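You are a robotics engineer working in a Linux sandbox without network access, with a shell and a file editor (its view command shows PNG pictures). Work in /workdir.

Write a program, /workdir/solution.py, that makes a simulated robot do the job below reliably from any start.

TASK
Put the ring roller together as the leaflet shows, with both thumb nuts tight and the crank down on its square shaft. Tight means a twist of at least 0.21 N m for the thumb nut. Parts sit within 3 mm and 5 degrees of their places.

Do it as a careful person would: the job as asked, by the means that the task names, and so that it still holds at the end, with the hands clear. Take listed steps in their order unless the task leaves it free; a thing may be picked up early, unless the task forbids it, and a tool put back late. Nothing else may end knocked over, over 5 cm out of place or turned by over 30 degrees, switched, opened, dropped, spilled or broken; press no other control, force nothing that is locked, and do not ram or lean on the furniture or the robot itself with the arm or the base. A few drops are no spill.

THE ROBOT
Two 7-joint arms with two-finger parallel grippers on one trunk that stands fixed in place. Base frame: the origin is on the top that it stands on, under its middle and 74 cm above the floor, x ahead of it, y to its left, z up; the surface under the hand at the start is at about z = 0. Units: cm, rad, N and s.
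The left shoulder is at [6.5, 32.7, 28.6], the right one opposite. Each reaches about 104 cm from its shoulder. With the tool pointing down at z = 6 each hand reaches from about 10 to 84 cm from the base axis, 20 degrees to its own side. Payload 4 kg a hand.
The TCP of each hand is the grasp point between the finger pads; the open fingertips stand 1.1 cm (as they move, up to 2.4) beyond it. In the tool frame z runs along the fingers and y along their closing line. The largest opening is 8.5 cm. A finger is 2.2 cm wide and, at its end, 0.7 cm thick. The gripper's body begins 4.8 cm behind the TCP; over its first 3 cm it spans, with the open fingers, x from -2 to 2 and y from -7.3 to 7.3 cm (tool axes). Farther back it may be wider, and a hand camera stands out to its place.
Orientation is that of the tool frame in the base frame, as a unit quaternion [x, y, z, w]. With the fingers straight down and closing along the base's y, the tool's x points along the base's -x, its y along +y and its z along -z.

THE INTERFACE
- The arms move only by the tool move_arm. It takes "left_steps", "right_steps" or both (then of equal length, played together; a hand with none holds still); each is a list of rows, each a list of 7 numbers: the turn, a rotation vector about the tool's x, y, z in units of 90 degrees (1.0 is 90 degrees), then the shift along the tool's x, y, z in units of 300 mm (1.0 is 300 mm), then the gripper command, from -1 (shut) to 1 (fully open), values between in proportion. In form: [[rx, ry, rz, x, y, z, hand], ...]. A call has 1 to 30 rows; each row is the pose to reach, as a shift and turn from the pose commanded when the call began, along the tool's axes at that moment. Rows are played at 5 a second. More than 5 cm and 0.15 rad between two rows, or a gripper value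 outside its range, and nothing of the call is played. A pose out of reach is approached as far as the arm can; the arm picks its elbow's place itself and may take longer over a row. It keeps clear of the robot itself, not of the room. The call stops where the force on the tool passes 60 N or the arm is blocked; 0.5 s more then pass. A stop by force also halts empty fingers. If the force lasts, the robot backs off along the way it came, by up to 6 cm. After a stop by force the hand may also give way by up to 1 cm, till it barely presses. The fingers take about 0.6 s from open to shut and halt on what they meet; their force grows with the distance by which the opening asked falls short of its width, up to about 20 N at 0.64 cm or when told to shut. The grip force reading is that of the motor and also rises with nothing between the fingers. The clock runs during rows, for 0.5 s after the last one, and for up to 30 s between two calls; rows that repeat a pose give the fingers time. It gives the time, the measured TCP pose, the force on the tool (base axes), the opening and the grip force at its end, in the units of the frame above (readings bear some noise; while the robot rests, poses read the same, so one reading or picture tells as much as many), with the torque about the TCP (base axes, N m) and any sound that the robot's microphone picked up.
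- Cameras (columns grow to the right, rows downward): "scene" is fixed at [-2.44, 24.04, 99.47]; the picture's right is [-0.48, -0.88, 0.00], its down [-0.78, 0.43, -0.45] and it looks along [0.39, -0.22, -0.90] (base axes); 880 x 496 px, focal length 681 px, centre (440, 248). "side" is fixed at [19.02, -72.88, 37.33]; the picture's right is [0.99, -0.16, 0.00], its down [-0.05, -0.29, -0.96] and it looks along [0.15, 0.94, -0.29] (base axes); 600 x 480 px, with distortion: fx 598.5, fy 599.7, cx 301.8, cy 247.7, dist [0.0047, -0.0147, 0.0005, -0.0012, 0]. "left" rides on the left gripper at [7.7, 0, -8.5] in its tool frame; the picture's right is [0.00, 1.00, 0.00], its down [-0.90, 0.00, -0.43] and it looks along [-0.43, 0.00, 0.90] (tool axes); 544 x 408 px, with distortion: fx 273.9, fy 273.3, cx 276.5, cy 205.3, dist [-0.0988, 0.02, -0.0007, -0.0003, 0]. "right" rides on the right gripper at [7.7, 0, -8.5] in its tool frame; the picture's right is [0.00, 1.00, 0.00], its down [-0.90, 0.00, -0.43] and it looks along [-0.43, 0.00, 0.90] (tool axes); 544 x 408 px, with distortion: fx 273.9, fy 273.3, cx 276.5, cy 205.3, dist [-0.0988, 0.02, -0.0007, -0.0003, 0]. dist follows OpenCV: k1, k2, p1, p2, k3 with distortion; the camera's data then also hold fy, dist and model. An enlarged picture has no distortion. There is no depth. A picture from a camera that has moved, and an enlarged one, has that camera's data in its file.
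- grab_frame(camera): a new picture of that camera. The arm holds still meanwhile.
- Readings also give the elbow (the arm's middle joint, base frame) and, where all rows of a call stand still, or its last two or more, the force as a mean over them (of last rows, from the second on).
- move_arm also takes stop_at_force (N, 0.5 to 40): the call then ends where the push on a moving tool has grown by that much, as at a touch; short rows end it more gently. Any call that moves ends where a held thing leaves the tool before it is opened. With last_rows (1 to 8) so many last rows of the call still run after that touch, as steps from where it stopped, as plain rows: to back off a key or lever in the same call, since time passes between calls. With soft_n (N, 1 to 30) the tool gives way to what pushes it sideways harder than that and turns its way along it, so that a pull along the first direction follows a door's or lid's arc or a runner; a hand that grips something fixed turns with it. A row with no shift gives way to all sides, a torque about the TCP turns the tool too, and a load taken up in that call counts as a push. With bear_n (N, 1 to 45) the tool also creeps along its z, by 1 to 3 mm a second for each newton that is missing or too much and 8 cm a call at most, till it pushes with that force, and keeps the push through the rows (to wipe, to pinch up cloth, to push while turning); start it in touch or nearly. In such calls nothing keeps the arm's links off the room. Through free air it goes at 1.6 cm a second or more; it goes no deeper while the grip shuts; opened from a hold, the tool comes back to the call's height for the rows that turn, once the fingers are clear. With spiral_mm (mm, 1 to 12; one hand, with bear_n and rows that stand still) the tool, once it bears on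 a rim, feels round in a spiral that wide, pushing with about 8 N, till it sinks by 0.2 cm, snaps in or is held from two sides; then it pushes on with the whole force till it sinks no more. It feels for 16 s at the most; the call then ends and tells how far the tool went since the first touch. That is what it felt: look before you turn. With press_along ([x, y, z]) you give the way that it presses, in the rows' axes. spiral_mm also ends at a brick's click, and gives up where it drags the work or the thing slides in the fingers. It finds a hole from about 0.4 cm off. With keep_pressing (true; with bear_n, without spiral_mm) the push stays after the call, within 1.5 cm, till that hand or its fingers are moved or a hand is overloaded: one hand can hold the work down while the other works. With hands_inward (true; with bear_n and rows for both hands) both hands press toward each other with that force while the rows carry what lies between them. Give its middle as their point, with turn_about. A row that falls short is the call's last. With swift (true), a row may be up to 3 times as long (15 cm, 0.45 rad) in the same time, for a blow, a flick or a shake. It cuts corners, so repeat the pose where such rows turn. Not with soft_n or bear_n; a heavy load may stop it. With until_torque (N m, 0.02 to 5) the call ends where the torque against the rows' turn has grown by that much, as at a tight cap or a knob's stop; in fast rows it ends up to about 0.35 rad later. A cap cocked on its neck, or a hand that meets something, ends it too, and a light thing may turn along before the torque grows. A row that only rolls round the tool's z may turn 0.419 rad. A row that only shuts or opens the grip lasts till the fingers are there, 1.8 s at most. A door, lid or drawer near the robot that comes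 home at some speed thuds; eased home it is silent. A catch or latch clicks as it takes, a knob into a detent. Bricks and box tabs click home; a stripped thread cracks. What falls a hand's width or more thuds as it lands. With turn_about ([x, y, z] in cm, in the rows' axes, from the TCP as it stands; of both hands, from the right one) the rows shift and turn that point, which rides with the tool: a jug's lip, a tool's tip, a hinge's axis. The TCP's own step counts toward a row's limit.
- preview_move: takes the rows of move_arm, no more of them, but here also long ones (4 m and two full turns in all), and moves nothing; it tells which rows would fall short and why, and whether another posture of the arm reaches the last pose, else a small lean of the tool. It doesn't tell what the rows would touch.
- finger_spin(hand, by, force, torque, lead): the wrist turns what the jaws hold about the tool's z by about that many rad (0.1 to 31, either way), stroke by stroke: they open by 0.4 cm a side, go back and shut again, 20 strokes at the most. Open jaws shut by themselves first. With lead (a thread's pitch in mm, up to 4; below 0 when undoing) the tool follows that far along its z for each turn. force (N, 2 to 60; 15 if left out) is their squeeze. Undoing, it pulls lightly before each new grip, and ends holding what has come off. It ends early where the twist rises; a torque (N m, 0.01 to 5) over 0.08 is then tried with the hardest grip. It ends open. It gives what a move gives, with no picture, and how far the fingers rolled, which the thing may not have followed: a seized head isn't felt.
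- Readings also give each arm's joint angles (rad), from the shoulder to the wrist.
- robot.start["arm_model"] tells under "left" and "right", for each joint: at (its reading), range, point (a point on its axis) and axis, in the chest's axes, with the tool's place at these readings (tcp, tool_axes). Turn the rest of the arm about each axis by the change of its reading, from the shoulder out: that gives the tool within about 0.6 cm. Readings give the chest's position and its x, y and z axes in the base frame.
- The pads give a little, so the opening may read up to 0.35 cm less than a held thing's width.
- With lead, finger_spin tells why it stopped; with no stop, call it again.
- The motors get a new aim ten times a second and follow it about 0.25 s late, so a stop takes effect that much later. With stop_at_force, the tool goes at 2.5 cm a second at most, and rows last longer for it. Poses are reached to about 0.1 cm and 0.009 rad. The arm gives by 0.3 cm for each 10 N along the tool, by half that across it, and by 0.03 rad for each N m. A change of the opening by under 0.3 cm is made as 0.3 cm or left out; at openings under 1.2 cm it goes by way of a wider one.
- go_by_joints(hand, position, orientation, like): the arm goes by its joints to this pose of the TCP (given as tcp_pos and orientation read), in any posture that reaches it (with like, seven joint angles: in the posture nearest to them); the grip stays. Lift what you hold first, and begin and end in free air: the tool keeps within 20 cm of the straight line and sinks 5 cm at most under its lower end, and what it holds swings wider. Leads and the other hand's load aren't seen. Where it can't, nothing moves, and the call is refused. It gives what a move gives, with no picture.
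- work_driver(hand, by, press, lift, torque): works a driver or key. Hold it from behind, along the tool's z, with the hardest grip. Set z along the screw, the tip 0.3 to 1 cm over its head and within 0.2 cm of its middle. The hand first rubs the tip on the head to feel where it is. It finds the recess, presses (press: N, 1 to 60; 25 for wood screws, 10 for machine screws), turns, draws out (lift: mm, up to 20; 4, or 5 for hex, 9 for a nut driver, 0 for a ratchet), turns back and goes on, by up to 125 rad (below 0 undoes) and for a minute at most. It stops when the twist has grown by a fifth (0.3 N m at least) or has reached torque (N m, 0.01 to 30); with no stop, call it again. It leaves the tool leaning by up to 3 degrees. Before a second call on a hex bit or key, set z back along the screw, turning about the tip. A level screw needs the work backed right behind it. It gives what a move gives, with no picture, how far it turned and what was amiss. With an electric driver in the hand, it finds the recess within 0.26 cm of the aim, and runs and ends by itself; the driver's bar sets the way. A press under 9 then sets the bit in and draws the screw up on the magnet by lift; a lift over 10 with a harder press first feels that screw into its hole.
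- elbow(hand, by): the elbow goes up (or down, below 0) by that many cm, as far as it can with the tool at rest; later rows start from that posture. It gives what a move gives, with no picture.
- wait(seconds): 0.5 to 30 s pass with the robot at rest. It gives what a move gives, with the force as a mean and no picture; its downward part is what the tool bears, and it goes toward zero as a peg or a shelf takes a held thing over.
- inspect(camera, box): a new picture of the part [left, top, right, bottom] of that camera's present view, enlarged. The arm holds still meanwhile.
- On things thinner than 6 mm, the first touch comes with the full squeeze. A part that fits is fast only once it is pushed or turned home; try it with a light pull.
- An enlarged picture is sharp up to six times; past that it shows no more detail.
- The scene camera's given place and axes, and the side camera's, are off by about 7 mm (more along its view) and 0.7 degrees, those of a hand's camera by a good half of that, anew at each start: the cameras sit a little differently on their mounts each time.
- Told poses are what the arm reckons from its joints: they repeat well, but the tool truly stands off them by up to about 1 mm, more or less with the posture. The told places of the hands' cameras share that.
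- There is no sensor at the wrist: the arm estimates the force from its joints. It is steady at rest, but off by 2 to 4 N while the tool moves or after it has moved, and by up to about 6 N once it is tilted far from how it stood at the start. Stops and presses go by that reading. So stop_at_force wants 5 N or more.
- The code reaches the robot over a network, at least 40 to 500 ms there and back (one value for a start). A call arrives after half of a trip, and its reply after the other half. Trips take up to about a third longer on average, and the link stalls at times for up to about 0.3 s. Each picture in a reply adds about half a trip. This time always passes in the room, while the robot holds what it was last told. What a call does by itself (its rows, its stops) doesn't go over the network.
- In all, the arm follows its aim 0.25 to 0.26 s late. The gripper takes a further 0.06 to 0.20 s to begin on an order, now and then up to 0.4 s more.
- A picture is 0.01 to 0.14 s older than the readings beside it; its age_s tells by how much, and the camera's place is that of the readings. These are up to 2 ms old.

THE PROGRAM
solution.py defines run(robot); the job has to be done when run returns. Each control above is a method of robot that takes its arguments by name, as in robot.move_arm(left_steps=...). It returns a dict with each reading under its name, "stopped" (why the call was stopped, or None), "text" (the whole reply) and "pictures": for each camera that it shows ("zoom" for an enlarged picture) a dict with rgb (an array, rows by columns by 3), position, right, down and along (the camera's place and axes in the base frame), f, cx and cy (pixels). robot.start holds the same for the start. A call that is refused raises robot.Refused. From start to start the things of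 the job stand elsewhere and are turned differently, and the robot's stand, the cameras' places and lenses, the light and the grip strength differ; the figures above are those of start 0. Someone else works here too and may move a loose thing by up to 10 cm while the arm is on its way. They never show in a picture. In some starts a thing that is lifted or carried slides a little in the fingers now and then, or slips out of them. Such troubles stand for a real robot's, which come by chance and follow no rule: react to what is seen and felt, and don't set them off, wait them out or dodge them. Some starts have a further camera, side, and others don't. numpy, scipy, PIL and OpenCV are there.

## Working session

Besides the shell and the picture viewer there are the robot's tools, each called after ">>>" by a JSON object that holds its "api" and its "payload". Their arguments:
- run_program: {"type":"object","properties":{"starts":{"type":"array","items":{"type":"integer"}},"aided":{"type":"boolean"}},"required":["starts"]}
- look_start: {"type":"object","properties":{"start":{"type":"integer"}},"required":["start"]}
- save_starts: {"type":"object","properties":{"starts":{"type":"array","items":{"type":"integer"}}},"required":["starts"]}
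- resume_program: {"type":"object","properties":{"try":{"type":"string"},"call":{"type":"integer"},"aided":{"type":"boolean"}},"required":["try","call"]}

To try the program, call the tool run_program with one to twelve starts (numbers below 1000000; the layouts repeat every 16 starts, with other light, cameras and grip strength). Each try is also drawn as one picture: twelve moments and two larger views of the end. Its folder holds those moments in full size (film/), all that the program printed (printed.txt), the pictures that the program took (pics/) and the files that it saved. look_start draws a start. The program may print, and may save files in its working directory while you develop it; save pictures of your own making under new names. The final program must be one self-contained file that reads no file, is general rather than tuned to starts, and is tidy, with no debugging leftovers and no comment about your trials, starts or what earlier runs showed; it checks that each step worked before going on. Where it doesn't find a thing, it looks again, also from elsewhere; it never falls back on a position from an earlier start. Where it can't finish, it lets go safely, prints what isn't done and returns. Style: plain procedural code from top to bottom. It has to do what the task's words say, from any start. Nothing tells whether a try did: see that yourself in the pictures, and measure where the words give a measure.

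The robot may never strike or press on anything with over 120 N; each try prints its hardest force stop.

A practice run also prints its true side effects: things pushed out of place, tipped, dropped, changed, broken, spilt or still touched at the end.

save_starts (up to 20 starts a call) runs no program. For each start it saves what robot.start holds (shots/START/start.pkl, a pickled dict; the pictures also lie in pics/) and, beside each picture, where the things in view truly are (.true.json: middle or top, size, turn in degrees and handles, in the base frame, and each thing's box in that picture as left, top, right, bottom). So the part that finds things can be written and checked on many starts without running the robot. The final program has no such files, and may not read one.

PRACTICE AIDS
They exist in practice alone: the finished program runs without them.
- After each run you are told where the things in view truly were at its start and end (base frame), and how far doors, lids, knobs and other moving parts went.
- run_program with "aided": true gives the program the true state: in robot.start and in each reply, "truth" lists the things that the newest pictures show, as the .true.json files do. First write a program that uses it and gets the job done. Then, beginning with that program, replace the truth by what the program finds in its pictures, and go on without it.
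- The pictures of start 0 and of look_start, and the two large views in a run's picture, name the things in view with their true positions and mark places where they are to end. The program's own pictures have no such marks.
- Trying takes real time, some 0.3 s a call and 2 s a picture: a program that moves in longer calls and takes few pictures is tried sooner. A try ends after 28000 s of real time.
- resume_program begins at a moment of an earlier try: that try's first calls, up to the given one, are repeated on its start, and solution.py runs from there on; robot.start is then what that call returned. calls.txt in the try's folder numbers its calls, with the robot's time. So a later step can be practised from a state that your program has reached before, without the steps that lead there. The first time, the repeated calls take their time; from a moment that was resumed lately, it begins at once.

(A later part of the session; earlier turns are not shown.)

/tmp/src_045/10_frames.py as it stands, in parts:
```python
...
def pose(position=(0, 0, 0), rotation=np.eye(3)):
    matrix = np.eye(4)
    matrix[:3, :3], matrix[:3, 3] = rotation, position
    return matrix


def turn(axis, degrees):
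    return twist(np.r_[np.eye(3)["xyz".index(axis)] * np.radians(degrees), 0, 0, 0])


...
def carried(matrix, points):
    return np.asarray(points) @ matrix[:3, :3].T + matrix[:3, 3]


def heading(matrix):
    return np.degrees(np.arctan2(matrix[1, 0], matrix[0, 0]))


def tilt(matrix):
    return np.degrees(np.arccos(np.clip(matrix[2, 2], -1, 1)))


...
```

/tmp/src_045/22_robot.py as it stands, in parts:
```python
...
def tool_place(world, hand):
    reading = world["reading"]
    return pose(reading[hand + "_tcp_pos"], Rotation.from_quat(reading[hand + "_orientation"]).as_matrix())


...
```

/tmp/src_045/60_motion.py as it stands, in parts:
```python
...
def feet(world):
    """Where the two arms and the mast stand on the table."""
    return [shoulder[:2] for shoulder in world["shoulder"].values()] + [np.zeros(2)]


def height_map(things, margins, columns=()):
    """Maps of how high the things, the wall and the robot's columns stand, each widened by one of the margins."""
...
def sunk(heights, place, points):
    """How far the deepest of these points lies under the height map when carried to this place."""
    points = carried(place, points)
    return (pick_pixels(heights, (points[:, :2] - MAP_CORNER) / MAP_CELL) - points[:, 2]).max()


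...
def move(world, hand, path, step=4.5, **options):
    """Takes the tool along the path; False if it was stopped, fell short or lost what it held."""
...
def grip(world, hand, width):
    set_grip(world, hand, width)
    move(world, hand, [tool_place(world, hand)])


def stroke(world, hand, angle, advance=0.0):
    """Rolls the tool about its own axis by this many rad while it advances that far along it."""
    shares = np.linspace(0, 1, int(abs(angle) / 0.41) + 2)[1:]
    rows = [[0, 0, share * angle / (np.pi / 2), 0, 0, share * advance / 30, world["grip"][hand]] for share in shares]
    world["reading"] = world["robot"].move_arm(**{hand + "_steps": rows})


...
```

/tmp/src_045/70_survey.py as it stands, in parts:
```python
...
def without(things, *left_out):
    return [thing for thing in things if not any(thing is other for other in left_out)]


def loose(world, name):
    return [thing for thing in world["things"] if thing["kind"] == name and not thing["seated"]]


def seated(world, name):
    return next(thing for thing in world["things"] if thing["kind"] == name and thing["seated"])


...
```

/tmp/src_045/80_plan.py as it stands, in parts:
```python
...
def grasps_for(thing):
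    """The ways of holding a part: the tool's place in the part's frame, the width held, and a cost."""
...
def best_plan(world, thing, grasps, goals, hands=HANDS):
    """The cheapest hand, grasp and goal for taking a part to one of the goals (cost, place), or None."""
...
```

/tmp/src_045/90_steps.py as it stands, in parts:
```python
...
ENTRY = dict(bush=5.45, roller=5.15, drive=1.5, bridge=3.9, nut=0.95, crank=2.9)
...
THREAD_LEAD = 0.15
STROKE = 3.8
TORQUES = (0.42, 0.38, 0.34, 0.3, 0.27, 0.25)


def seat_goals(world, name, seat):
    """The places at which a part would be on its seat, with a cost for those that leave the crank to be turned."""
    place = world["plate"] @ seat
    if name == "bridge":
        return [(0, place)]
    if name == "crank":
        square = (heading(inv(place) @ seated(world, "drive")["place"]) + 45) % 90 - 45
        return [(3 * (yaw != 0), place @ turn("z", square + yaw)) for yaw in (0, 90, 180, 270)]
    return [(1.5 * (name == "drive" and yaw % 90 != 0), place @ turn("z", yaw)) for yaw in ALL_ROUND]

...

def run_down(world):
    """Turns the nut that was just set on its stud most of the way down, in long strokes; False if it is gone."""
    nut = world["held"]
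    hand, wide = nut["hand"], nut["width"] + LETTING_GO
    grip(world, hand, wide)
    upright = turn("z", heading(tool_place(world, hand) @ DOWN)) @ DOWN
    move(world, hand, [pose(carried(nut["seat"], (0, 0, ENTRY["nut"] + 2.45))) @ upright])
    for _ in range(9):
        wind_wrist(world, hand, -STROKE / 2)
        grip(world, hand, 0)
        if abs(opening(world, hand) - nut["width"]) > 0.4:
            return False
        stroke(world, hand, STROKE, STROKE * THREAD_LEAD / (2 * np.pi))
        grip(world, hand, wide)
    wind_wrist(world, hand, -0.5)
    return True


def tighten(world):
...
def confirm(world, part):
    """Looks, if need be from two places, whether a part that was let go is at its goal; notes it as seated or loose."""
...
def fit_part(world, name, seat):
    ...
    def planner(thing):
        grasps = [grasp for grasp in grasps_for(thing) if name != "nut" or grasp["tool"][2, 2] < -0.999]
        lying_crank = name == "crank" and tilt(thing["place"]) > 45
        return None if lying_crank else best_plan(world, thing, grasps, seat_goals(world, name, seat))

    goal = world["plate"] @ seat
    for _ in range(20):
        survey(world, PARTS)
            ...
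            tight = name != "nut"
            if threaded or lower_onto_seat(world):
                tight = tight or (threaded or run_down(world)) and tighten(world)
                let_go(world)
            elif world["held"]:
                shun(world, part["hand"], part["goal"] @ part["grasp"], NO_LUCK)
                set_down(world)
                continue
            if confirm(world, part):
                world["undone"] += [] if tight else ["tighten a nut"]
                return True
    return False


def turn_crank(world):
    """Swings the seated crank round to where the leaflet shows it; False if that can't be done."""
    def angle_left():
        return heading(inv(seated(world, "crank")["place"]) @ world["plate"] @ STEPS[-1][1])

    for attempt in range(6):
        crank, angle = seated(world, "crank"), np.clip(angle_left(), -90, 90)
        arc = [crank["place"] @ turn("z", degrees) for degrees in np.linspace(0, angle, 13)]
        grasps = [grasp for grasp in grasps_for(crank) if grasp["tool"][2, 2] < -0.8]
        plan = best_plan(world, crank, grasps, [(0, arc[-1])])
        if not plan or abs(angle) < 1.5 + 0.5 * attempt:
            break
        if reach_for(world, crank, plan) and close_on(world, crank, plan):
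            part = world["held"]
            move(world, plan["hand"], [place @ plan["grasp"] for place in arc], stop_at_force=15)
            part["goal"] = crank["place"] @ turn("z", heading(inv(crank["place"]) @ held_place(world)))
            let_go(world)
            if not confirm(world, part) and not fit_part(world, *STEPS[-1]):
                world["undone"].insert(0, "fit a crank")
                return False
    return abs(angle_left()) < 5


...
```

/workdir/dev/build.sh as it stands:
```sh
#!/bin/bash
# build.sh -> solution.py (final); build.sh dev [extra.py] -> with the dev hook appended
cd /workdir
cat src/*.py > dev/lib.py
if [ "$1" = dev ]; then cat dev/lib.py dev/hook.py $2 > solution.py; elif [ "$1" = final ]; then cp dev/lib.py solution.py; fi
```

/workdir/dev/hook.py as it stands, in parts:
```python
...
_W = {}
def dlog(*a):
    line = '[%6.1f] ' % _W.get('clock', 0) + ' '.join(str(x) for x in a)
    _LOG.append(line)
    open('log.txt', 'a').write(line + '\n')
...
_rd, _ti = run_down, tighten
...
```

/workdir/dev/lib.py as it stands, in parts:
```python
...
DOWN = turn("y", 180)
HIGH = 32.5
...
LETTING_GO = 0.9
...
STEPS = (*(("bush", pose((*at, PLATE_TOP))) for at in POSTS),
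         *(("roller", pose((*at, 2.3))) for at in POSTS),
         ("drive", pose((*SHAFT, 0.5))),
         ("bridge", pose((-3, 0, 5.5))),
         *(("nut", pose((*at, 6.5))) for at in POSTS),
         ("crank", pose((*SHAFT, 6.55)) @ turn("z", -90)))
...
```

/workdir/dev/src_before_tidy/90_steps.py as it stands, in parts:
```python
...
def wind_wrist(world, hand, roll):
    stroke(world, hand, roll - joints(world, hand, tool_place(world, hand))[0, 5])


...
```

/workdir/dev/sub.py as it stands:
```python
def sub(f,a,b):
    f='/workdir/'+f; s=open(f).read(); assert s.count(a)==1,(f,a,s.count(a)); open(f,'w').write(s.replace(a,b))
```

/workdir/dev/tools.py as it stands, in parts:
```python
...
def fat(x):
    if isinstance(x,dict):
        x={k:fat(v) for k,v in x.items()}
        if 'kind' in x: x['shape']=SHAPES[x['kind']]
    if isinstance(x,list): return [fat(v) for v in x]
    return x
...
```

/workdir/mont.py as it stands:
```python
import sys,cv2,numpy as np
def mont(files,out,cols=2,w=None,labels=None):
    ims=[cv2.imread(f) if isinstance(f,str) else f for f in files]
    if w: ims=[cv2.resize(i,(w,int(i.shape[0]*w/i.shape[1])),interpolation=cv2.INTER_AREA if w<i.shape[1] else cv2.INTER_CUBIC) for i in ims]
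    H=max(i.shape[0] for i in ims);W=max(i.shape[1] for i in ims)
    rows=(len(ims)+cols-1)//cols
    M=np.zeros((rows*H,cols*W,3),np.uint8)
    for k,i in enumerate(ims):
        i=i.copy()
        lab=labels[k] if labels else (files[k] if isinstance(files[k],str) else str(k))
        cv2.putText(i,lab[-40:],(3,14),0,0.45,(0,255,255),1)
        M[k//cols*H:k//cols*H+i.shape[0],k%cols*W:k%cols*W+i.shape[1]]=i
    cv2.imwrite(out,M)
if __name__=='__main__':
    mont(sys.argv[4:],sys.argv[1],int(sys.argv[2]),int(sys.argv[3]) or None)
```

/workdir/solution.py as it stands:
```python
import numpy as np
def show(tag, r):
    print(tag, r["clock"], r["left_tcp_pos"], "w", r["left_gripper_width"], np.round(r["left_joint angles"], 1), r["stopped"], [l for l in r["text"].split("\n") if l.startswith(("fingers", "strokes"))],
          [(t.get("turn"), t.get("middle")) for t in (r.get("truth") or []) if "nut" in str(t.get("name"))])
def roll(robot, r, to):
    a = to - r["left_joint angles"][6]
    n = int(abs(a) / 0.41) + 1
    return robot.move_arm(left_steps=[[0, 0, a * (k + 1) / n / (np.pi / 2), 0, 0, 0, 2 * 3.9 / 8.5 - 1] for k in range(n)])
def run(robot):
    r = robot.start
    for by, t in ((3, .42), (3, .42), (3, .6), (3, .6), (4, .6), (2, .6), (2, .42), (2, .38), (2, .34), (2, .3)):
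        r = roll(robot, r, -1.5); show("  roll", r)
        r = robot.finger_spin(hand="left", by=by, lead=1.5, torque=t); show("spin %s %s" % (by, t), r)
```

>>> {"api": "resume_program", "payload": {"try": "046_start725", "call": 198, "aided": true}}

```text
start 725: the program ran to its end; ended at 484 s after 20 calls; force stops 0; side effects: none; picture: runs/049_start725/film.png
truly, at the start (base frame, cm): bronze bush middle [20.7, 9.5, 1.8], turned -74.0 degrees; grooved roller middle [11.4, 44.9, 1.5], turned -75.0 degrees; bronze bush middle [14.7, 20.4, 1.8], turned -138.0 degrees; grooved roller middle [30.1, 33.7, 1.5], turned 14.0 degrees; knurled drive roller middle [40.9, -20.1, 4.5], turned 169.0 degrees; bridge plate middle [17.8, -5.1, 0.5], turned 8.0 degrees; crank middle [35.9, 22.9, 3.8], turned 147.0 degrees; thumb nut middle [27.9, 51.3, 0.8], turned -173.0 degrees; thumb nut middle [26.7, 42.1, 0.8], turned -28.0 degrees; leaflet middle [60.7, 6.0, 13.3], turned -84.0 degrees; crank rest middle [40.5, -7.5, 1.8], turned -90.0 degrees; rolled steel ring middle [63.9, 62.9, 2.4], turned -79.0 degrees; rolled steel ring middle [64.0, 63.0, 0.8], turned -90.0 degrees; roller rest middle [27.5, -19.0, 1.1], turned -90.0 degrees
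truly, at the end (base frame, cm): grooved roller middle [28.2, 11.6, 3.8], turned 176.0 degrees; grooved roller middle [28.1, 20.5, 3.8], turned 29.0 degrees; knurled drive roller middle [34.6, 16.0, 5.0], turned 179.0 degrees; bridge plate middle [31.5, 16.1, 6.0], turned -90.0 degrees; crank middle [35.9, 22.9, 3.8], turned 147.0 degrees; thumb nut middle [28.2, 20.5, 7.2], turned -172.0 degrees; thumb nut middle [20.2, -4.1, 0.8], turned -117.0 degrees; crank rest middle [40.5, -7.5, 1.8], turned -90.0 degrees; leaflet middle [60.7, 6.0, 13.3], turned -84.0 degrees; roller rest middle [27.5, -19.0, 1.1], turned -90.0 degrees
e), (None, None)]
  roll 370.2 [28.17, 20.47, 9.12] w 3.87 [ 0.8  0.3  0.4  2.4 -0.3  0.5 -0.9] None [] [(None, None), (None, None)]
spin 3 0.42 380.7 [28.2, 20.54, 9.11] w 4.64 [ 0.   0.4 -0.6  2.4  0.5  0.5  1.2] None ['fingers rolled: 3.002', 'strokes: 2'] [(None, None), (None, None)]
  roll 383.4 [28.22, 20.49, 9.12] w 3.92 [ 1.   0.3  0.6  2.4 -0.4  0.5 -0.5] None [] [(None, None), (None, None)]
spin 3 0.6 394.8 [28.21, 20.49, 9.09] w 4.45 [ 0.   0.4 -0.6  2.4  0.4  0.5  1.5] None ['fingers rolled: 3.002', 'strokes: 2'] [(None, None), (None, None)]
  roll 397.9 [28.22, 20.5, 9.07] w 3.97 [ 0.7  0.3  0.3  2.4 -0.2  0.4 -0.8] None [] [(None, None), (None, None)]
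spin 3 0.6 408.3 [28.2, 20.47, 9.01] w 4.56 [-0.   0.4 -0.7  2.4  0.5  0.5  1.4] None ['fingers rolled: 3.002', 'strokes: 2'] [(None, None), (None, None)]
  roll 411.3 [28.23, 20.44, 9.07] w 3.87 [ 0.6  0.3  0.2  2.4 -0.1  0.4 -0.8] None [] [(None, None), (None, None)]
spin 4 0.6 422.9 [28.12, 20.46, 9.1] w 4.45 [-0.3  0.5 -1.   2.4  0.8  0.6  2.2] None ['fingers rolled: 3.997', 'strokes: 2'] [(None, None), (None, None)]
  roll 426.3 [28.17, 20.46, 9.12] w 3.97 [ 1.   0.3  0.6  2.4 -0.4  0.5 -0.2] None [] [(None, None), (None, None)]
spin 2 0.6 435.0 [28.23, 20.57, 9.05] w 4.56 [ 0.3  0.3 -0.3  2.4  0.2  0.4  1.2] None ['fingers rolled: 2.007', 'strokes: 2'] [(None, None), (None, None)]
  roll 437.9 [28.21, 20.46, 9.06] w 3.87 [ 0.9  0.3  0.5  2.4 -0.4  0.5 -0.9] None [] [(None, None), (None, None)]
spin 2 0.42 447.3 [28.23, 20.44, 8.95] w 4.61 [ 0.3  0.3 -0.2  2.4  0.2  0.4  0.5] None ['fingers rolled: 2.007', 'strokes: 2'] [(None, None), (None, None)]
  roll 449.5 [28.27, 20.45, 8.95] w 3.87 [ 1.1  0.4  0.7  2.4 -0.5  0.5 -0.7] None [] [(None, None), (None, None)]
spin 2 0.38 458.8 [28.14, 20.55, 8.95] w 4.48 [ 0.4  0.3 -0.1  2.4  0.1  0.4  0.6] None ['fingers rolled: 2.007', 'strokes: 2'] [(None, None), (None, None)]
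  roll 461.1 [28.18, 20.47, 8.93] w 3.87 [ 1.1  0.4  0.7  2.4 -0.5  0.5 -0.8] None [] [(None, None), (None, None)]
spin 2 0.34 469.9 [28.21, 20.49, 8.9] w 4.48 [ 0.4  0.3 -0.1  2.4  0.1  0.4  0.5] None ['fingers rolled: 2.007', 'strokes: 2'] [(None, None), (None, None)]
  roll 472.2 [28.29, 20.48, 8.94] w 3.87 [ 1.   0.4  0.7  2.4 -0.5  0.5 -0.9] None [] [(None, None), (None, None)]
spin 2 0.3 483.6 [28.22, 20.49, 8.9] w 4.48 [ 1.   0.4  0.7  2.4 -0.5  0.5 -0.9] the twist at the wrist rose to the torque asked for ['fingers rolled: 0.0', 'strokes: 2'] [(None, None), (None, None)]
```

```bash
cd /workdir && cp /tmp/solution_045.py solution.py && dev/build.sh lib && ls runs/*/w_*.pkl | awk -F/ '{print $2}' | sort -u | awk -F'start' '{if ($2%16==14) print}' | tr '\n' ' '; echo; sed -n 1,60p dev/tools.py; grep -h "best_plan> .* crank" runs/0*_start{14,30,46,78,110,206,222,238,254,318,414,510,526,542,558}/log.txt 2>/dev/null | cut -c1-170 | tail -30
```

```text
014_start78 022_start110 031_start318 033_start414 038_start526 042_start542 044_start558 
import sys,pickle,json,glob,time,types
sys.path[:0]=['/workdir','/workdir/dev']
from lib import *
import lib
from mont import mont
np.set_printoptions(suppress=True,linewidth=200,precision=2)
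NAME={'bridge plate':'bridge','bronze bush':'bush','crank':'crank','crank rest':'crank_rest','grooved roller':'roller','knurled drive roller':'drive','leaflet':'leaflet','roller rest':'roller_rest','thumb nut':'nut'}
def truth_of(s):
    seen={}
    for k in range(s%16,64,16):
        for f in glob.glob(f'/workdir/shots/{k}/pics/*.true.json'):
            for t in json.load(open(f))['things']:
                if t['name'] in NAME: seen[(t['name'],tuple(np.round(np.array(t['centre'])/2)))]=t
    return list(seen.values())
def compare(things,truth):
    out=[];used=set()
    for t in truth:
        k=NAME.get(t['name'])
        if not k: continue
        c=[(norm(carried(x['place'],x['shape']['middle'])-t['centre']),i) for i,x in enumerate(things) if x['kind']==k]
        if c and min(c)[0]<4:
            d,i=min(c);used.add(i);x=things[i];tl=tilt(x['place'])
            if k=='roller': tl=min(tl,180-tl)
            out.append(f"{k}:{d:.1f}/q{x['quality']:.2f}"+(f"/TILT{tl:.0f}vs{t['tilt']}" if abs(tl-t['tilt'])>8 else ''))
        else: out.append(f"{k}:MISS")
    for i,x in enumerate(things):
        if i not in used and x['kind']!='plate': out.append(f"EXTRA {x['kind']}{x['place'][:2,3].round()}q{x['quality']:.2f}")
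    return ' '.join(out)
def overlay(view,things,rgb,zoom=1,text=True):
    im=cv2.resize((255*(rgb[:,:,::-1]/255)**.8).astype(np.uint8),None,fx=zoom,fy=zoom,interpolation=cv2.INTER_CUBIC)
    im[cv2.resize(view['covered'],None,fx=zoom,fy=zoom,interpolation=cv2.INTER_NEAREST)>0,2]//=2
    for t in things:
        m=visible_marks(view,t['shape'],t['place'],[o for o in things if o is not t])
        for q in m['pixels']*zoom-.5: cv2.circle(im,(int(q[0]*8),int(q[1]*8)),5,(255,255,0),-1,cv2.LINE_AA,3)
        if text and len(m['pixels']): cv2.putText(im,f"{t['kind']} {t.get('quality',0):.2f}",tuple((m['pixels'].mean(0)*zoom).astype(int).tolist()),0,.45,(0,0,255),1)
    return im
def bare_world(start):
    return dict(robot=types.SimpleNamespace(start=start),reading=start,shoulder=dict(left=np.array([6,33,28.57]),right=np.array([6,-33,28.57])),
       mount_error={c:np.eye(4) for c in start['pictures']},table_colour={})
def records(d):
    f=open(f'/workdir/runs/{d}/rec.pkl','rb');out=[]
    while True:
        try: n,k,r=pickle.load(f)
        except EOFError: break
        if 'refused' in r: continue
        out.append((n,k,r))
    return out
def unpack(r):
    r=dict(r)
    if 'pictures' in r: r['pictures']={c:dict(p,rgb=cv2.imdecode(p['rgb'],1)) for c,p in r['pictures'].items()}
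    return r
def fat(x):
    if isinstance(x,dict):
        x={k:fat(v) for k,v in x.items()}
        if 'kind' in x: x['shape']=SHAPES[x['kind']]
    if isinstance(x,list): return [fat(v) for v in x]
    return x
def world_of(d,name='world.pkl'): return dict(dict(shunned=dict(left=[],right=[])),**fat(pickle.load(open(f'/workdir/runs/{d}/{name}','rb'))))
def view_at(w,recs,n):
    w['reading']=next(r for _,_,r in recs[n::-1] if 'left_tcp_pos' in r)
[ 509.1]   <best_plan> cpu 0.1 crank left c24.8 open1.7 w0.8 g[ 4.5  -1.72  2.8 ] tilt 1/1 goal[ 37.69 -23.82   1.45] t91 h30
[ 522.9]   <best_plan> cpu 0.1 crank left c23.7 open1.7 w0.8 g[ 4.5  -1.72  2.8 ] tilt 1/1 goal[ 37.69 -23.82   1.45] t91 h30
[ 533.1]   <best_plan> cpu 0.0 crank left c20.7 open8.5 w0.8 g[ 4.5  -1.72  2.8 ] tilt 1/1 goal[ 37.69 -23.82   1.45] t91 h30
[ 551.1]   <best_plan> cpu 0.1 crank right c13.3 open4.3 w2.3 g[10.08 -1.45  7.45] tilt 46/47 goal[ 37.06 -20.85   0.34] t14 h30
[ 551.1]   <best_plan> cpu 0.1 crank right c13.3 open4.3 w2.3 g[10.08 -1.45  7.45] tilt 46/47 goal[ 37.06 -20.85   0.34] t14 h30
[ 573.7]   <best_plan> cpu 0.1 crank right c12.2 open4.3 w2.3 g[10.08 -1.45  7.45] tilt 46/47 goal[ 37.06 -20.85   0.34] t14 h30
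[ 580.9]   <best_plan> cpu 0.0 crank right c6.9 open8.5 w2.3 g[10.08 -1.45  7.45] tilt 46/47 goal[ 35.06 -20.85   0.34] t14 h30
[ 598.0]   <best_plan> cpu 0.0 crank left c2.7 open3.8 w1.8 g[5.   0.   4.01] tilt 14/0 goal[ 15.45 -25.94   6.55] t0 h95
[ 598.0]   <best_plan> cpu 0.0 crank left c2.7 open3.8 w1.8 g[5.   0.   4.01] tilt 14/0 goal[ 15.45 -25.94   6.55] t0 h95
[ 611.3]   <best_plan> cpu 0.0 crank left c1.6 open3.8 w1.8 g[5.   0.   4.01] tilt 14/0 goal[ 15.45 -25.94   6.55] t0 h95
[ 633.6]   <best_plan> cpu 0.0 crank left c0.3 open3.8 w1.8 g[5.   0.   4.01] tilt 0/0 goal[ 15.45 -25.94   6.55] t0 h90
[ 644.4]   <best_plan> cpu 0.0 crank left c0.3 open3.8 w1.8 g[5.   0.   4.01] tilt 0/0 goal[ 15.45 -25.94   6.55] t0 h90
[ 415.2]   <best_plan> cpu 0.0 crank left c9.1 open3.8 w1.8 g[2.39 0.   3.85] tilt 16/30 goal[ 15.31 -26.05   6.55] t0 h-163
[ 415.2]   <best_plan> cpu 0.0 crank left c9.1 open3.8 w1.8 g[2.39 0.   3.85] tilt 16/30 goal[ 15.31 -26.05   6.55] t0 h-163
[ 418.2]   <best_plan> cpu 0.0 crank left c8.9 open3.8 w1.8 g[2.39 0.   3.85] tilt 16/30 goal[ 15.31 -26.05   6.55] t0 h-163
[ 457.1]   <best_plan> cpu 0.0 crank left c8.7 open3.8 w1.8 g[3.69 0.   3.97] tilt 1/15 goal[ 15.31 -26.05   6.55] t0 h107
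[ 457.1]   <best_plan> cpu 0.1 crank left c8.7 open3.8 w1.8 g[3.69 0.   3.97] tilt 1/15 goal[ 15.31 -26.05   6.55] t0 h107
[ 470.4]   <best_plan> cpu 0.0 crank left c7.4 open3.8 w1.8 g[3.69 0.   3.97] tilt 1/15 goal[ 15.31 -26.05   6.55] t0 h107
[ 494.2]   <best_plan> cpu 0.0 crank left c0.5 open3.8 w1.8 g[5.   0.   4.01] tilt 0/0 goal[ 15.31 -26.05   6.55] t0 h90
[ 505.2]   <best_plan> cpu 0.0 crank left c0.8 open3.8 w1.8 g[6.   0.   4.01] tilt 0/0 goal[ 15.31 -26.05   6.55] t0 h90
[ 515.4]   <best_plan> cpu 0.0 crank left c0.3 open3.8 w1.8 g[5.   0.   4.01] tilt 0/0 goal[ 15.31 -26.05   6.55] t0 h90
[ 425.3]   <best_plan> cpu 0.0 crank right c6.6 open3.8 w1.8 g[ 4.31 -0.    3.97] tilt 29/15 goal[ 15.36 -25.88   6.55] t0 h46
[ 425.3]   <best_plan> cpu 0.0 crank right c6.6 open3.8 w1.8 g[ 4.31 -0.    3.97] tilt 29/15 goal[ 15.36 -25.88   6.55] t0 h46
[ 437.6]   <best_plan> cpu 0.0 crank right c5.8 open3.8 w1.8 g[ 4.31 -0.    3.97] tilt 29/15 goal[ 15.36 -25.88   6.55] t0 h46
[ 465.3]   <best_plan> cpu 0.0 crank left c2.5 open3.8 w1.8 g[5.   0.   4.81] tilt 0/0 goal[ 15.36 -25.88   6.55] t0 h90
[ 491.4]   <best_plan> cpu 0.0 crank left c0.8 open3.8 w1.8 g[5.   0.   4.01] tilt 5/0 goal[ 15.36 -25.88   6.55] t0 h84
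[ 491.4]   <best_plan> cpu 0.0 crank left c0.8 open3.8 w1.8 g[5.   0.   4.01] tilt 5/0 goal[ 15.36 -25.88   6.55] t0 h84
[ 499.0]   <best_plan> cpu 0.0 crank left c0.6 open3.8 w1.8 g[5.   0.   4.01] tilt 5/0 goal[ 15.36 -25.88   6.55] t0 h84
[ 521.0]   <best_plan> cpu 0.0 crank left c1.0 open3.8 w1.8 g[5.   0.   4.51] tilt 0/0 goal[ 15.36 -25.88   6.55] t0 h90
[ 536.0]   <best_plan> cpu 0.0 crank left c0.5 open3.8 w1.8 g[5.   0.   4.01] tilt 0/0 goal[ 15.36 -25.88   6.55] t0 h90
```

```bash
cd /workdir && cat > dev/t_crank.py <<'E'
from tools import *
import os
def turn_plan(w, crank, limit=90):
    angle = np.clip(heading(inv(crank['place']) @ w['plate'] @ STEPS[-1][1]), -limit, limit)
    grasps = [g for g in grasps_for(crank) if g['tool'][2, 2] < -0.8]
    w2 = dict(w, things=[t for t in w['things'] if t['kind'] != 'crank'] + [crank])
    return best_plan(w2, crank, grasps, [(0, crank['place'] @ turn('z', angle))])
seen = set()
for d in sorted(os.listdir('/workdir/runs'), reverse=True):
    L = int(d.split('start')[1]) % 16
    if L in seen or not os.path.exists(f'/workdir/runs/{d}/world.pkl') or int(d[:3]) < 30: continue
    fs = sorted(glob.glob(f'/workdir/runs/{d}/w_*.pkl'), key=lambda f: int(f.split('_')[-1][:-4]))
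    ks = [(pickle.load(open(f, 'rb'))) for f in fs]
    ks = [w for k, w in ks if k == 8]
    if not ks: continue
    seen.add(L); w = fat(ks[0]); w['shunned'] = dict(left=[], right=[])
    crank = loose(w, 'crank')[0]; seat = w['plate'] @ STEPS[-1][1]
    direct = [best_plan(w, crank, grasps_for(crank), [(0, seat @ turn('z', y))]) for y in (0, 90, 180, 270)]
    turns = [turn_plan(w, dict(crank, place=seat @ turn('z', y))) for y in range(0, 360, 30)]
    f = lambda p: '%s%4.1f' % (p['hand'][0], p['cost']) if p else '  -  '
    print('%2d' % L, d[:3], 'tilt %3.0f' % tilt(crank['place']), 'direct', *map(f, direct), '| turn', *map(f, turns))
E
cd dev && python t_crank.py | sort -n; cd ..; grep -h "read_square" runs/0[3-4]*/log.txt | awk '{printf "%.0f ", $NF}'; echo; grep -h "best_plan> .* crank" runs/03[13]_*/log.txt | wc -l
```

```text
 0 042 tilt   1 direct r 8.4 l 9.7 r 8.9 r10.3 | turn r 0.5 r 0.8 r 1.1 r 1.8 r 2.3 r 2.3 r 2.4 r 1.7 r 1.4 r 1.3 r 1.1 r 1.1
 1 044 tilt  24 direct r 4.2 r 4.8 r 4.1 r 3.8 | turn r 0.4 r 0.6 r 1.0 r 2.0 r 2.3 r 2.2 r 2.2 r 1.8 r 1.6 r 1.5 r 1.2 r 1.0
 2 044 tilt  13 direct r 2.6 r 3.2 r 3.2 r 3.0 | turn r 1.3 r 1.5 r 1.7 l 2.7 l 2.8 l 2.7 l 1.5 l 1.8 l 1.8 r 2.6 r 2.2 r 2.0
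 3 044 tilt  14 direct l 3.8 l 2.8 l 2.4 l 3.4 | turn r 0.8 r 1.1 r 1.4 r 2.4 r 2.5 r 2.6 l 2.4 r 1.4 r 1.6 r 1.7 r 1.4 r 1.5
 4 044 tilt  14 direct l 2.7 l 1.9 l 1.3 l 2.2 | turn r 1.3 r 1.5 r 1.7 l 2.7 l 2.8 l 2.7 l 1.5 l 1.6 l 1.8 r 2.4 r 2.2 r 2.0
 5 044 tilt   1 direct r 7.3 r 8.3 l 8.5 r 6.7 | turn r 1.4 r 1.5 r 1.7 r 2.2 l 2.6 l 2.7 l 2.4 l 1.5 l 1.6 l 2.0 l 1.9 l 1.9
 6 044 tilt  91 direct   -     -     -     -   | turn r 1.4 r 1.5 r 1.7 r 2.4 l 3.0 l 3.1 l 2.1 l 1.8 l 1.9 r 2.4 r 2.2 r 2.0
 7 042 tilt  14 direct l 3.2 l 3.5 l 2.9 l 3.0 | turn r 0.9 r 1.2 r 1.5 r 2.5 r 2.6 r 2.7 l 2.4 r 1.4 r 1.4 r 1.5 r 1.5 r 1.4
 8 044 tilt  14 direct r 6.3 r 6.6 r 7.2 r 6.2 | turn r 0.6 r 0.9 r 1.1 r 1.9 r 2.4 r 2.4 r 2.5 r 1.7 r 1.4 r 1.5 r 1.2 r 1.1
 9 042 tilt  14 direct r 2.2 r 3.0 l 2.5 r 2.3 | turn r 0.8 r 1.1 r 1.4 r 2.0 r 2.7 r 2.7 r 2.7 r 1.6 r 1.4 r 1.5 r 1.4 r 1.4
10 044 tilt  13 direct r 3.1 r 3.4 r 4.1 r 3.1 | turn r 0.8 r 1.1 r 1.3 r 2.1 r 2.6 r 2.6 l 2.4 r 1.5 r 1.3 r 1.7 r 1.4 r 1.3
11 044 tilt  22 direct l 3.5 l 4.6 l 2.6 l 2.7 | turn l 0.9 r 1.6 r 1.8 l 2.3 l 2.3 l 2.4 l 2.8 l 2.5 l 2.3 l 2.1 l 1.9 l 1.6
12 044 tilt  14 direct r 2.2 r 2.3 r 3.4 r 3.1 | turn r 0.9 r 1.2 r 1.5 r 2.2 r 2.8 r 2.8 l 2.4 r 1.6 r 1.5 r 1.6 r 1.5 r 1.5
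13 033 tilt  89 direct   -     -     -     -   | turn r 0.7 r 0.9 r 1.3 r 2.3 r 2.4 r 2.4 l 2.4 r 1.0 r 0.8 r 0.8 r 0.8 r 0.7
14 044 tilt  14 direct r 7.8 l 5.9 l 7.8 r 7.5 | turn l 0.7 l 1.0 l 9.7   -   l 6.4   -   l 8.5 l 4.9 l 2.2 l 1.7 l 1.6 l 1.6
15 038 tilt  91 direct l14.7 l13.2   -     -   | turn r 1.4 r 1.5 r 1.7 r 2.2 l 2.9 l 3.1 l 2.6 l 1.8 l 1.9 l 2.3 l 2.2 r 2.1
-138 90 90 90 1 -91 0 -0 0 -180 91 0 91 -1 -0 -0 -180 172 -94 91 92 91 92 90 -0 -0 -0 -0 -180 91 -1 91 90 90 91 -178 158 90 90 90 90 90 91 90 90 90 90 90 90 91 90 91 91 90 90 90 90 90 90 90 91 -93 90 90 91 91 91 91 88 90 90 0 -85 -85 -85 -85 150 150 -94 -90 0 0 0 1 0 -1 -3 -3 -3 -103 -103 -103 -103 -103 -103 -103 -103 90 90 90 93 93 -167 -180 -73 -73 89 0 89 -3 -3 0 -5 -5 -5 90 90 86 179 90 46 -95 1 
169
```

```bash
cd /workdir && head -4 runs/049_start725/printed.txt | cut -c1-220; grep -n "def loose" -A8 src/*.py; grep -n "def seated" -A4 src/*.py; grep -n "def effort" -A8 src/*.py; python - <<'E'
import sys; sys.path.insert(0,'dev')
from sub import sub
f='src/90_steps.py'
sub(f,'''STROKE = 3.8
TORQUES = (0.42, 0.38, 0.34, 0.3, 0.27, 0.25)


def seat_goals(world, name, seat):
    """The places at which a part would be on its seat, with a cost for those that leave the crank to be turned."""
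    place = world["plate"] @ seat
    if name == "bridge":
        return [(0, place)]
    if name == "crank":
        square = (heading(inv(place) @ seated(world, "drive")["place"]) + 45) % 90 - 45
        return [(3 * (yaw != 0), place @ turn("z", square + yaw)) for yaw in (0, 90, 180, 270)]
''','''STROKE, SPIN = 3.8, 3.0
TORQUES = (0.42, 0.42, 0.42, 0.42, 0.38, 0.34, 0.3, 0.27, 0.25)


def angle_left(world, place):
    """By how many degrees the crank at this place has to be swung to stand as the leaflet shows it."""
    return heading(inv(place) @ world["plate"] @ STEPS[-1][1])


def swing_plan(world, crank, place):
    """A plan, with its arc, for swinging the crank from this place up to a quarter turn toward its own; or None."""
    arc = [place @ turn("z", degrees) for degrees in np.linspace(0, np.clip(angle_left(world, place), -90, 90), 13)]
    heights, = height_map([], [1.0], feet(world))
    if any(sunk(heights, each, crank["shape"]["corners"]) > 0 for each in arc):
        return None
    grasps = [grasp for grasp in grasps_for(crank) if grasp["tool"][2, 2] < -0.8]
    rest = dict(world, things=without(world["things"], crank))
    plan = best_plan(rest, dict(crank, place=place), grasps, [(0, arc[-1])])
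    return plan and dict(plan, arc=arc)


def seat_goals(world, thing, seat):
    """The places at which a part would be on its seat, with a cost for those that leave the crank to be swung."""
    name, place = thing["kind"], world["plate"] @ seat
    if name == "bridge":
        return [(0, place)]
    if name == "crank":
        place = place @ turn("z", (heading(inv(place) @ seated(world, "drive")["place"]) + 45) % 90 - 45)
        swings = [swing_plan(world, thing, place @ turn("z", yaw)) for yaw in (-90, 90)]
        return [(0, place)] + [(3 + plan["cost"], plan["arc"][0]) for plan in swings if plan]
''')
sub(f,'''def run_down(world):
    """Turns the nut that was just set on its stud most of the way down, in long strokes; False if it is gone."""
    nut = world["held"]
    hand, wide = nut["hand"], nut["width"] + LETTING_GO
    grip(world, hand, wide)
    upright = turn("z", heading(tool_place(world, hand) @ DOWN)) @ DOWN
    move(world, hand, [pose(carried(nut["seat"], (0, 0, ENTRY["nut"] + 2.45))) @ upright])
    for _ in range(9):
''','''def open_round_nut(world, point):
    """Opens the fingers round the nut on its stud and sets the tool upright at this point."""
    hand = world["held"]["hand"]
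    grip(world, hand, world["held"]["width"] + LETTING_GO)
    move(world, hand, [pose(point) @ turn("z", heading(tool_place(world, hand) @ DOWN)) @ DOWN])


def run_down(world):
    """Turns the nut that was just set on its stud most of the way down, in long strokes; False if it is gone."""
    nut = world["held"]
    hand = nut["hand"]
    open_round_nut(world, carried(nut["seat"], (0, 0, ENTRY["nut"] + 2.45)))
    for _ in range(9):
''')
sub(f,'''        grip(world, hand, wide)
    wind_wrist(world, hand, -0.5)
    return True


def tighten(world):
    """Turns the nut between the fingers till it is tight, asking for less twist each time that they only slip."""
    hand = world["held"]["hand"]
    for torque in TORQUES:
        world["reading"] = world["robot"].finger_spin(hand=hand, by=13, lead=10 * THREAD_LEAD, torque=torque)
        if "rose to the torque" in (world["reading"]["stopped"] or ""):
            return True
    return False
''','''        grip(world, hand, nut["width"] + LETTING_GO)
    return True


def tighten(world):
    """Turns the nut in short spins till it is tight, asking for less twist once the fingers have only slipped."""
    hand = world["held"]["hand"]
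    stud = tool_place(world, hand)[:2, 3]
    for torque in TORQUES:
        open_round_nut(world, (*stud, tool_place(world, hand)[2, 3]))
        wind_wrist(world, hand, -SPIN / 2)
        world["reading"] = world["robot"].finger_spin(hand=hand, by=SPIN, lead=10 * THREAD_LEAD, torque=torque)
        if norm(tool_place(world, hand)[:2, 3] - stud) > 0.6:
            break
        if "rose to the torque" in (world["reading"]["stopped"] or ""):
            return True
    return False
''')
sub(f,'seat_goals(world, name, seat))\n\n    goal = world["plate"] @ seat\n','seat_goals(world, thing, seat))\n\n    goal, doubts = world["plate"] @ seat, 0\n')
sub(f,'''            if confirm(world, part):
                world["undone"] += [] if tight else ["tighten a nut"]
                return True
''','''            if confirm(world, part):
                if tight or doubts == 2:
                    world["undone"] += [] if tight else ["tighten a nut"]
                    return True
                part["seated"], doubts = False, doubts + 1
''')
sub(f,'''    def angle_left():
        return heading(inv(seated(world, "crank")["place"]) @ world["plate"] @ STEPS[-1][1])

    for attempt in range(6):
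        crank, angle = seated(world, "crank"), np.clip(angle_left(), -90, 90)
        arc = [crank["place"] @ turn("z", degrees) for degrees in np.linspace(0, angle, 13)]
        grasps = [grasp for grasp in grasps_for(crank) if grasp["tool"][2, 2] < -0.8]
        plan = best_plan(world, crank, grasps, [(0, arc[-1])])
        if not plan or abs(angle) < 1.5 + 0.5 * attempt:
            break
''','''    for attempt in range(6):
        crank = seated(world, "crank")
        plan = swing_plan(world, crank, crank["place"])
        if not plan or abs(angle_left(world, crank["place"])) < 1.5 + 0.5 * attempt:
            break
''')
sub(f,'for place in arc], stop_at_force=15)','for place in plan["arc"]], stop_at_force=15)')
sub(f,'return abs(angle_left()) < 5','return abs(angle_left(world, seated(world, "crank")["place"])) < 5')
E
awk 'length>120' src/*.py; grep -n "seat_goals" dev/*.py | cut -c1-160; dev/build.sh lib; cat src/70_survey.py
```

```text
  roll 357.4 [28.13, 20.56, 9.11] w 3.92 [ 1.2  0.4  0.8  2.4 -0.6  0.5 -1.2] None [] [(None, None), (None, None)]
spin 3 0.42 367.6 [28.14, 20.46, 9.1] w 4.48 [ 0.3  0.3 -0.3  2.4  0.2  0.4  0.9] None ['fingers rolled: 3.002', 'strokes: 2'] [(None, None), (None, None)]
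  roll 370.2 [28.17, 20.47, 9.12] w 3.87 [ 0.8  0.3  0.4  2.4 -0.3  0.5 -0.9] None [] [(None, None), (None, None)]
spin 3 0.42 380.7 [28.2, 20.54, 9.11] w 4.64 [ 0.   0.4 -0.6  2.4  0.5  0.5  1.2] None ['fingers rolled: 3.002', 'strokes: 2'] [(None, None), (None, None)]
src/70_survey.py:11:def loose(world, name):
src/70_survey.py-12-    return [thing for thing in world["things"] if thing["kind"] == name and not thing["seated"]]
src/70_survey.py-13-
src/70_survey.py-14-
src/70_survey.py-15-def seated(world, name):
src/70_survey.py-16-    return next(thing for thing in world["things"] if thing["kind"] == name and thing["seated"])
src/70_survey.py-17-
src/70_survey.py-18-
src/70_survey.py-19-def beyond_doubt(world, target=None):
src/70_survey.py:15:def seated(world, name):
src/70_survey.py-16-    return next(thing for thing in world["things"] if thing["kind"] == name and thing["seated"])
src/70_survey.py-17-
src/70_survey.py-18-
src/70_survey.py-19-def beyond_doubt(world, target=None):
src/70_survey.py:86:def effort(world, hand, places):
src/70_survey.py-87-    """A cost for getting this hand to these places from where the arms are."""
src/70_survey.py-88-    change = np.abs(joints(world, hand, places) - joints_now(world, hand))
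src/70_survey.py-89-    return 0.2 * change.max(1) + 0.1 * change[:, 0] + 0.5 * world["parked"][hand]
src/70_survey.py-90-
src/70_survey.py-91-
src/70_survey.py-92-def look_from_above(world, target, distance):
src/70_survey.py-93-    """Takes the handier camera over the target; returns its hand, or None."""
src/70_survey.py-94-    options = [(cost + effort(world, hand, place)[0], hand, place)
dev/lib.py:1579:def seat_goals(world, name, seat):
dev/lib.py:1699:        return None if lying_crank else best_plan(world, thing, grasps, seat_goals(world, name, seat))
dev/t_plan.py:14:        p=best_plan(w,t,g,seat_goals(w,name,seat));t1=time.time()
# ---------------------------------------------------------------- looking round

SEARCH_POINTS = [np.array([x, y, 0.0]) for x, y in ((20, -45), (18, 0), (20, 45), (42, 35), (42, -35),
                                                    (10, -16), (10, 16), (45, 0), (40, 62), (40, -62))]


def without(things, *left_out):
    return [thing for thing in things if not any(thing is other for other in left_out)]


def loose(world, name):
    return [thing for thing in world["things"] if thing["kind"] == name and not thing["seated"]]


def seated(world, name):
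    return next(thing for thing in world["things"] if thing["kind"] == name and thing["seated"])


def beyond_doubt(world, target=None):
    """The things that are known too well for a new sighting to take their place."""
    return [thing for thing in world["things"] if thing["seated"] or thing["quality"] > 0.68 - 0.1 * (thing is target)]


def notice(world, view, target=None):
    """Brings what is known up to date with a view: measures things anew, forgets those gone, adds new ones."""
    for thing in [thing for thing in world["things"] if thing["kind"] in KINDS and not thing["seated"]]:
        others = without(world["things"], thing)
        before = sighting(view, thing["kind"], thing["place"], others)
        if before["share"] < 0.5:
            continue
        near = in_line(view, thing["shape"], thing["place"], others)
        there = paint_match(view, thing["shape"], thing["place"], near) > 0.35
        sharper = before["scale"] * before["share"] > 1.2 * thing["scale"] * thing["share"]
        if thing is not target and there and not sharper:
            continue
        seen = settle(view, thing["kind"], thing["place"], others)
        if seen["quality"] > FOUND:
            thing.update(seen)
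        elif before["share"] > 0.7 or thing is target:
            world["things"] = others
    for seen in search(view, SMALL_PAINTS, beyond_doubt(world, target)):
        rivals = [thing for thing in world["things"] if accounts_for(thing, seen)]
        if all(seen["quality"] > thing["quality"] + 0.04 * (thing is target) for thing in rivals):
            world["things"] = without(world["things"], *rivals) + [seen]


def scan(world, camera, paints):
    """Looks at all this camera sees, and then closely at each patch of these paints that nothing explains."""
    whole = look(world, camera)
    world["things"] = [thing for thing in world["things"] if thing["seated"] or thing["kind"] not in PARTS
                       or sighting(whole, thing["kind"], thing["place"], without(world["things"], thing))["share"] < 0.7
                       or paint_match(whole, thing["shape"], thing["place"], without(world["things"], thing)) > 0.15]
    looked = []
    for paint in paints:
        names = [name for name, kind in KINDS.items() if kind["paint"] == paint]
        for _ in range(7):
            if not any(missing(world, name, 0.66 if name in PARTS else 0.56) for name in names):
                break
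            points = [on_level(whole, box[:2] + box[2:] / 2, 1.5) for box in patches(whole, paint, beyond_doubt(world))]
            points = [point for point in points if all(norm(point - earlier) > 4 for earlier in looked)]
            if not points:
                break
            looked.append(min(points, key=lambda point: norm(point - world["plate"][:3, 3])))
            notice(world, look(world, camera, looked[-1], 11))


def missing(world, name, quality=0.56):
    """Whether fewer things of this kind are known that well than there should be."""
    sure = [thing["seated"] or thing["quality"] > quality for thing in world["things"] if thing["kind"] == name]
    return sum(sure) < KINDS[name]["count"]


def viewpoints(world, hand, target, distance):
    """Costs and tool places, free of all things, from which the hand's camera looks down on the target."""
    places = []
    for degrees, lean in product(range(0, 360, 15), (0, 20, -20)):
        tool = turn("z", degrees) @ DOWN @ turn("y", lean)
        camera = tool @ world["mount"][hand]
        places.append(pose(target - carried(camera, (0, -0.15 * distance, distance))) @ tool)
    heights, = height_map(world["things"], [3.0], feet(world))
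    costs = strain(world, hand, places) + np.array([tilt(place @ DOWN) / 15 for place in places])
    return [(cost, place) for cost, place in zip(costs, places)
            if cost < np.inf and sunk(heights, place, hand_points(OPEN)) < -3]


def effort(world, hand, places):
    """A cost for getting this hand to these places from where the arms are."""
    change = np.abs(joints(world, hand, places) - joints_now(world, hand))
    return 0.2 * change.max(1) + 0.1 * change[:, 0] + 0.5 * world["parked"][hand]


def look_from_above(world, target, distance):
    """Takes the handier camera over the target; returns its hand, or None."""
    options = [(cost + effort(world, hand, place)[0], hand, place)
               for hand in HANDS for cost, place in viewpoints(world, hand, target, distance)]
    if not options:
        return None
    _, hand, place = min(options, key=lambda option: option[0])
    set_grip(world, hand, OPEN)
    travel(world, hand, place)
    return hand


def survey(world, names):
    """Looks for the things of these kinds, from the mast and then with the hands, until all are known."""
    for point in [None] + SEARCH_POINTS:
        wanted = {KINDS[name]["paint"] for name in names if missing(world, name)}
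        if not wanted:
            return
        if point is None:
            park_both(world)
            scan(world, "scene", SMALL_PAINTS)
        else:
            hand = look_from_above(world, point, 42)
            if hand:
                scan(world, hand, [paint for paint in SMALL_PAINTS if paint in wanted])


def find_bench(world):
    """Finds the leaflet and, roughly, the base plate."""
    views, plates = [look(world, "scene")], []
    for point in SEARCH_POINTS:
        leaflet = find_leaflet(views)
        world["things"] = [leaflet] * int(leaflet["quality"] > 6)
        plates += search(views[-1], ["green"], world["things"])
        if plates and world["things"]:
            plate = best_of(plates)
            world["things"].append(dict(plate, seated=True))
            world["plate"] = pose((*plate["place"][:2, 3], 0)) @ turn("z", heading(plate["place"]))
            return True
        hand = look_from_above(world, point, 48)
        views += [look(world, hand)] if hand else []
    return False


def plate_in(world, view, spread):
    others = without(world["things"], seated(world, "plate"))
    return measure(view, "plate", world["plate"], spread, others, (FROM_AFAR, BY_EDGES))


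def calibrate(world):
    """Measures the plate from two sides with each hand, and so its place and how each camera really sits."""
    shots = []
    for hand in sorted(HANDS, key=lambda hand: -norm(world["shoulder"][hand] - world["plate"][:3, 3])):
        options = viewpoints(world, hand, world["plate"][:3, 3], 33)
        pairs = [(cost + other_cost + effort(world, hand, first)[0] + 2 * first[:3, 0] @ second[:3, 0], first, second)
                 for (cost, first), (other_cost, second) in product(options, options)]
        for place in min(pairs, key=lambda pair: pair[0])[1:] if pairs else ():
            travel(world, hand, place)
            view = look(world, hand, world["plate"][:3, 3], 13.5)
            plate = plate_in(world, view, (0.02, 0.02, 0.1, 2, 2, 0.6))
            if plate["quality"] > FOUND:
                shots.append((hand, view["told"], inv(view["place"]) @ plate["place"]))

    def unpack(values):
        return pose((*values[:2], 0)) @ turn("z", values[2]), dict(zip(HANDS, (twist(values[3:9]), twist(values[9:]))))

    def misfit(values):
        plate, errors = unpack(values)
        gaps = [untwist(inv(plate) @ told @ errors[hand] @ seen) / np.repeat([0.002, 0.04], 3)
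                for hand, told, seen in shots]
        return np.concatenate(gaps + [values[3:] / np.tile(np.repeat([0.008, 0.4], 3), 2)])

    if len(shots) < 2:
        return False
    start = np.r_[world["plate"][:2, 3], heading(world["plate"]), np.zeros(12)]
    world["plate"], errors = unpack(least_squares(misfit, start).x)
    world["mount_error"].update(errors)
    park_both(world)
    view = look(world, "scene", world["plate"][:3, 3], 15)
    plate = plate_in(world, view, (0.008, 0.008, 0.02, 2, 2, 1.5))
    shift = world["plate"] @ inv(plate["place"]) if plate["quality"] > FOUND else pose()
    world["mount_error"]["scene"] = inv(view["told"]) @ shift @ view["told"]
    leaflet, plate = world["things"]
    leaflet["place"], plate["place"] = shift @ leaflet["place"], world["plate"]
    return True


def wake(robot):
    """What is known at the start."""
    start = robot.start
    world = dict(robot=robot, reading=start, things=[], held=None, lens={}, mount={}, mount_error={}, table_colour={},
                 parked=dict.fromkeys(HANDS, False), grip=dict.fromkeys(HANDS, 1.0), shunned=dict(left=[], right=[]))
    chest = pose(start["chest position"], np.transpose(start["chest axes"]))
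    world["shoulder"] = {hand: carried(chest, (*start["arm_model"][hand]["point"][0][:2], 0)) for hand in HANDS}
    for camera, picture in start["pictures"].items():
        carrier = tool_place(world, camera) if camera in HANDS else pose()
        world["lens"][camera], world["mount_error"][camera] = lens_of(picture), pose()
        world["mount"][camera] = inv(carrier) @ camera_place(picture)
    return world


def clear_view(world):
    """Lifts both hands above all things and swings them out to the sides."""
    for hand in HANDS:
        lift(world, hand)
        park(world, hand)
```

```bash
cd /workdir && python - <<'E'
import sys; sys.path.insert(0,'dev')
from sub import sub
sub('dev/hook.py','''def run_down(world):
    if not _W['cfg'].get('quick'): return _rd(world)''','''def run_down(world):
    if _W['cfg'].get('doubt') and _W.setdefault('rds', 0) == 1:
        _W['rds'] = 2; dlog('!!! HIGH'); n = world['held']; stroke(world, n['hand'], 2.4, .06); return False
    if not _W['cfg'].get('quick'): return _rd(world)''')
sub('dev/hook.py','''def tighten(world):
    return bool''','''def tighten(world):
    if _W['cfg'].get('doubt') and _W.setdefault('rds', 0) == 0:
        _W['rds'] = 1; dlog('!!! DOUBT'); return False
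    return bool''')
E
sed -i 's/seat_goals(w,name,seat)/seat_goals(w,t,seat)/' dev/t_plan.py
cat >> dev/t_crank.py <<'E'
    if L in (14, 2):
        for sq in range(-45, 46, 15):
            seated(w, 'drive')['place'] = w['plate'] @ STEPS[4][1] @ turn('z', sq)
            t0 = time.time(); gs = seat_goals(w, crank, STEPS[-1][1])
            print('%2d' % L, 'sq', sq, [(round(float(c), 1), round(float(angle_left(w, p)))) for c, p in gs], '%.2fs' % (time.time() - t0))
E
cd dev && python t_crank.py | grep sq; timeout 550 python t_logic.py 14 2 5 2>&1 | tail -8 | cut -c1-200; cd ..; echo '{}' > dev/cfg.json; dev/build.sh dev
```

```text
14 sq -45 [(0.0, 45), (5.8, 135), (5.4, -45)] 0.10s
14 sq -30 [(0.0, 30), (5.2, 120), (12.7, -60)] 0.11s
14 sq -15 [(0.0, 15), (4.9, 105), (13.6, -75)] 0.10s
14 sq 0 [(0.0, 0), (4.7, 90)] 0.10s
14 sq 15 [(0.0, -15), (4.7, 75)] 0.05s
14 sq 30 [(0.0, -30), (4.6, 60)] 0.05s
14 sq 45 [(0.0, 45), (5.8, 135), (5.4, -45)] 0.10s
 2 sq -45 [(0.0, 45), (4.6, 135), (4.5, -45)] 0.09s
 2 sq -30 [(0.0, 30), (4.8, 120), (4.7, -60)] 0.09s
 2 sq -15 [(0.0, 15), (5.2, 105), (5.1, -75)] 0.09s
 2 sq 0 [(0.0, 0), (5.6, 90), (5.7, -90)] 0.09s
 2 sq 15 [(0.0, -15), (5.3, 75), (5.7, -105)] 0.08s
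 2 sq 30 [(0.0, -30), (5.2, 60), (5.8, -120)] 0.08s
 2 sq 45 [(0.0, 45), (4.6, 135), (4.5, -45)] 0.08s
14 cpu 10 rows 741 bush[ 38 -53]/r c5.2 t30/30 o2.0 | bush/l c0.9 t0/0 o2.0 | roller/l c4.0 t30/30 o2.0 | roller/r c3.4 t15/15 o2.0 | drive/l c2.1 t15/15 o2.0 yaw180 | bridge/l c0.9 t0/0 o2.0 | nut[ 1
2 cpu 6 rows 525 bush/r c4.2 t15/15 o2.0 | bush/r c3.2 t0/0 o2.0 | roller/r c2.1 t15/15 o2.0 | roller/l c0.7 t0/0 o2.0 | drive/l c2.0 t0/0 o2.0 yaw0 | bridge/l c0.2 t0/0 o2.0 | nut/l c0.2 t0/0 o2.0 | 
5 cpu 9 rows 574 bush/r c2.2 t0/0 o2.0 | bush/r c2.1 t0/0 o2.0 | roller[11 45]/l c4.7 t30/30 o2.0 | roller/l c2.5 t15/15 o2.0 | drive/l c1.3 t0/0 o2.0 yaw180 | bridge/l c2.6 t0/0 o2.0 | nut[28 51]/l c
```

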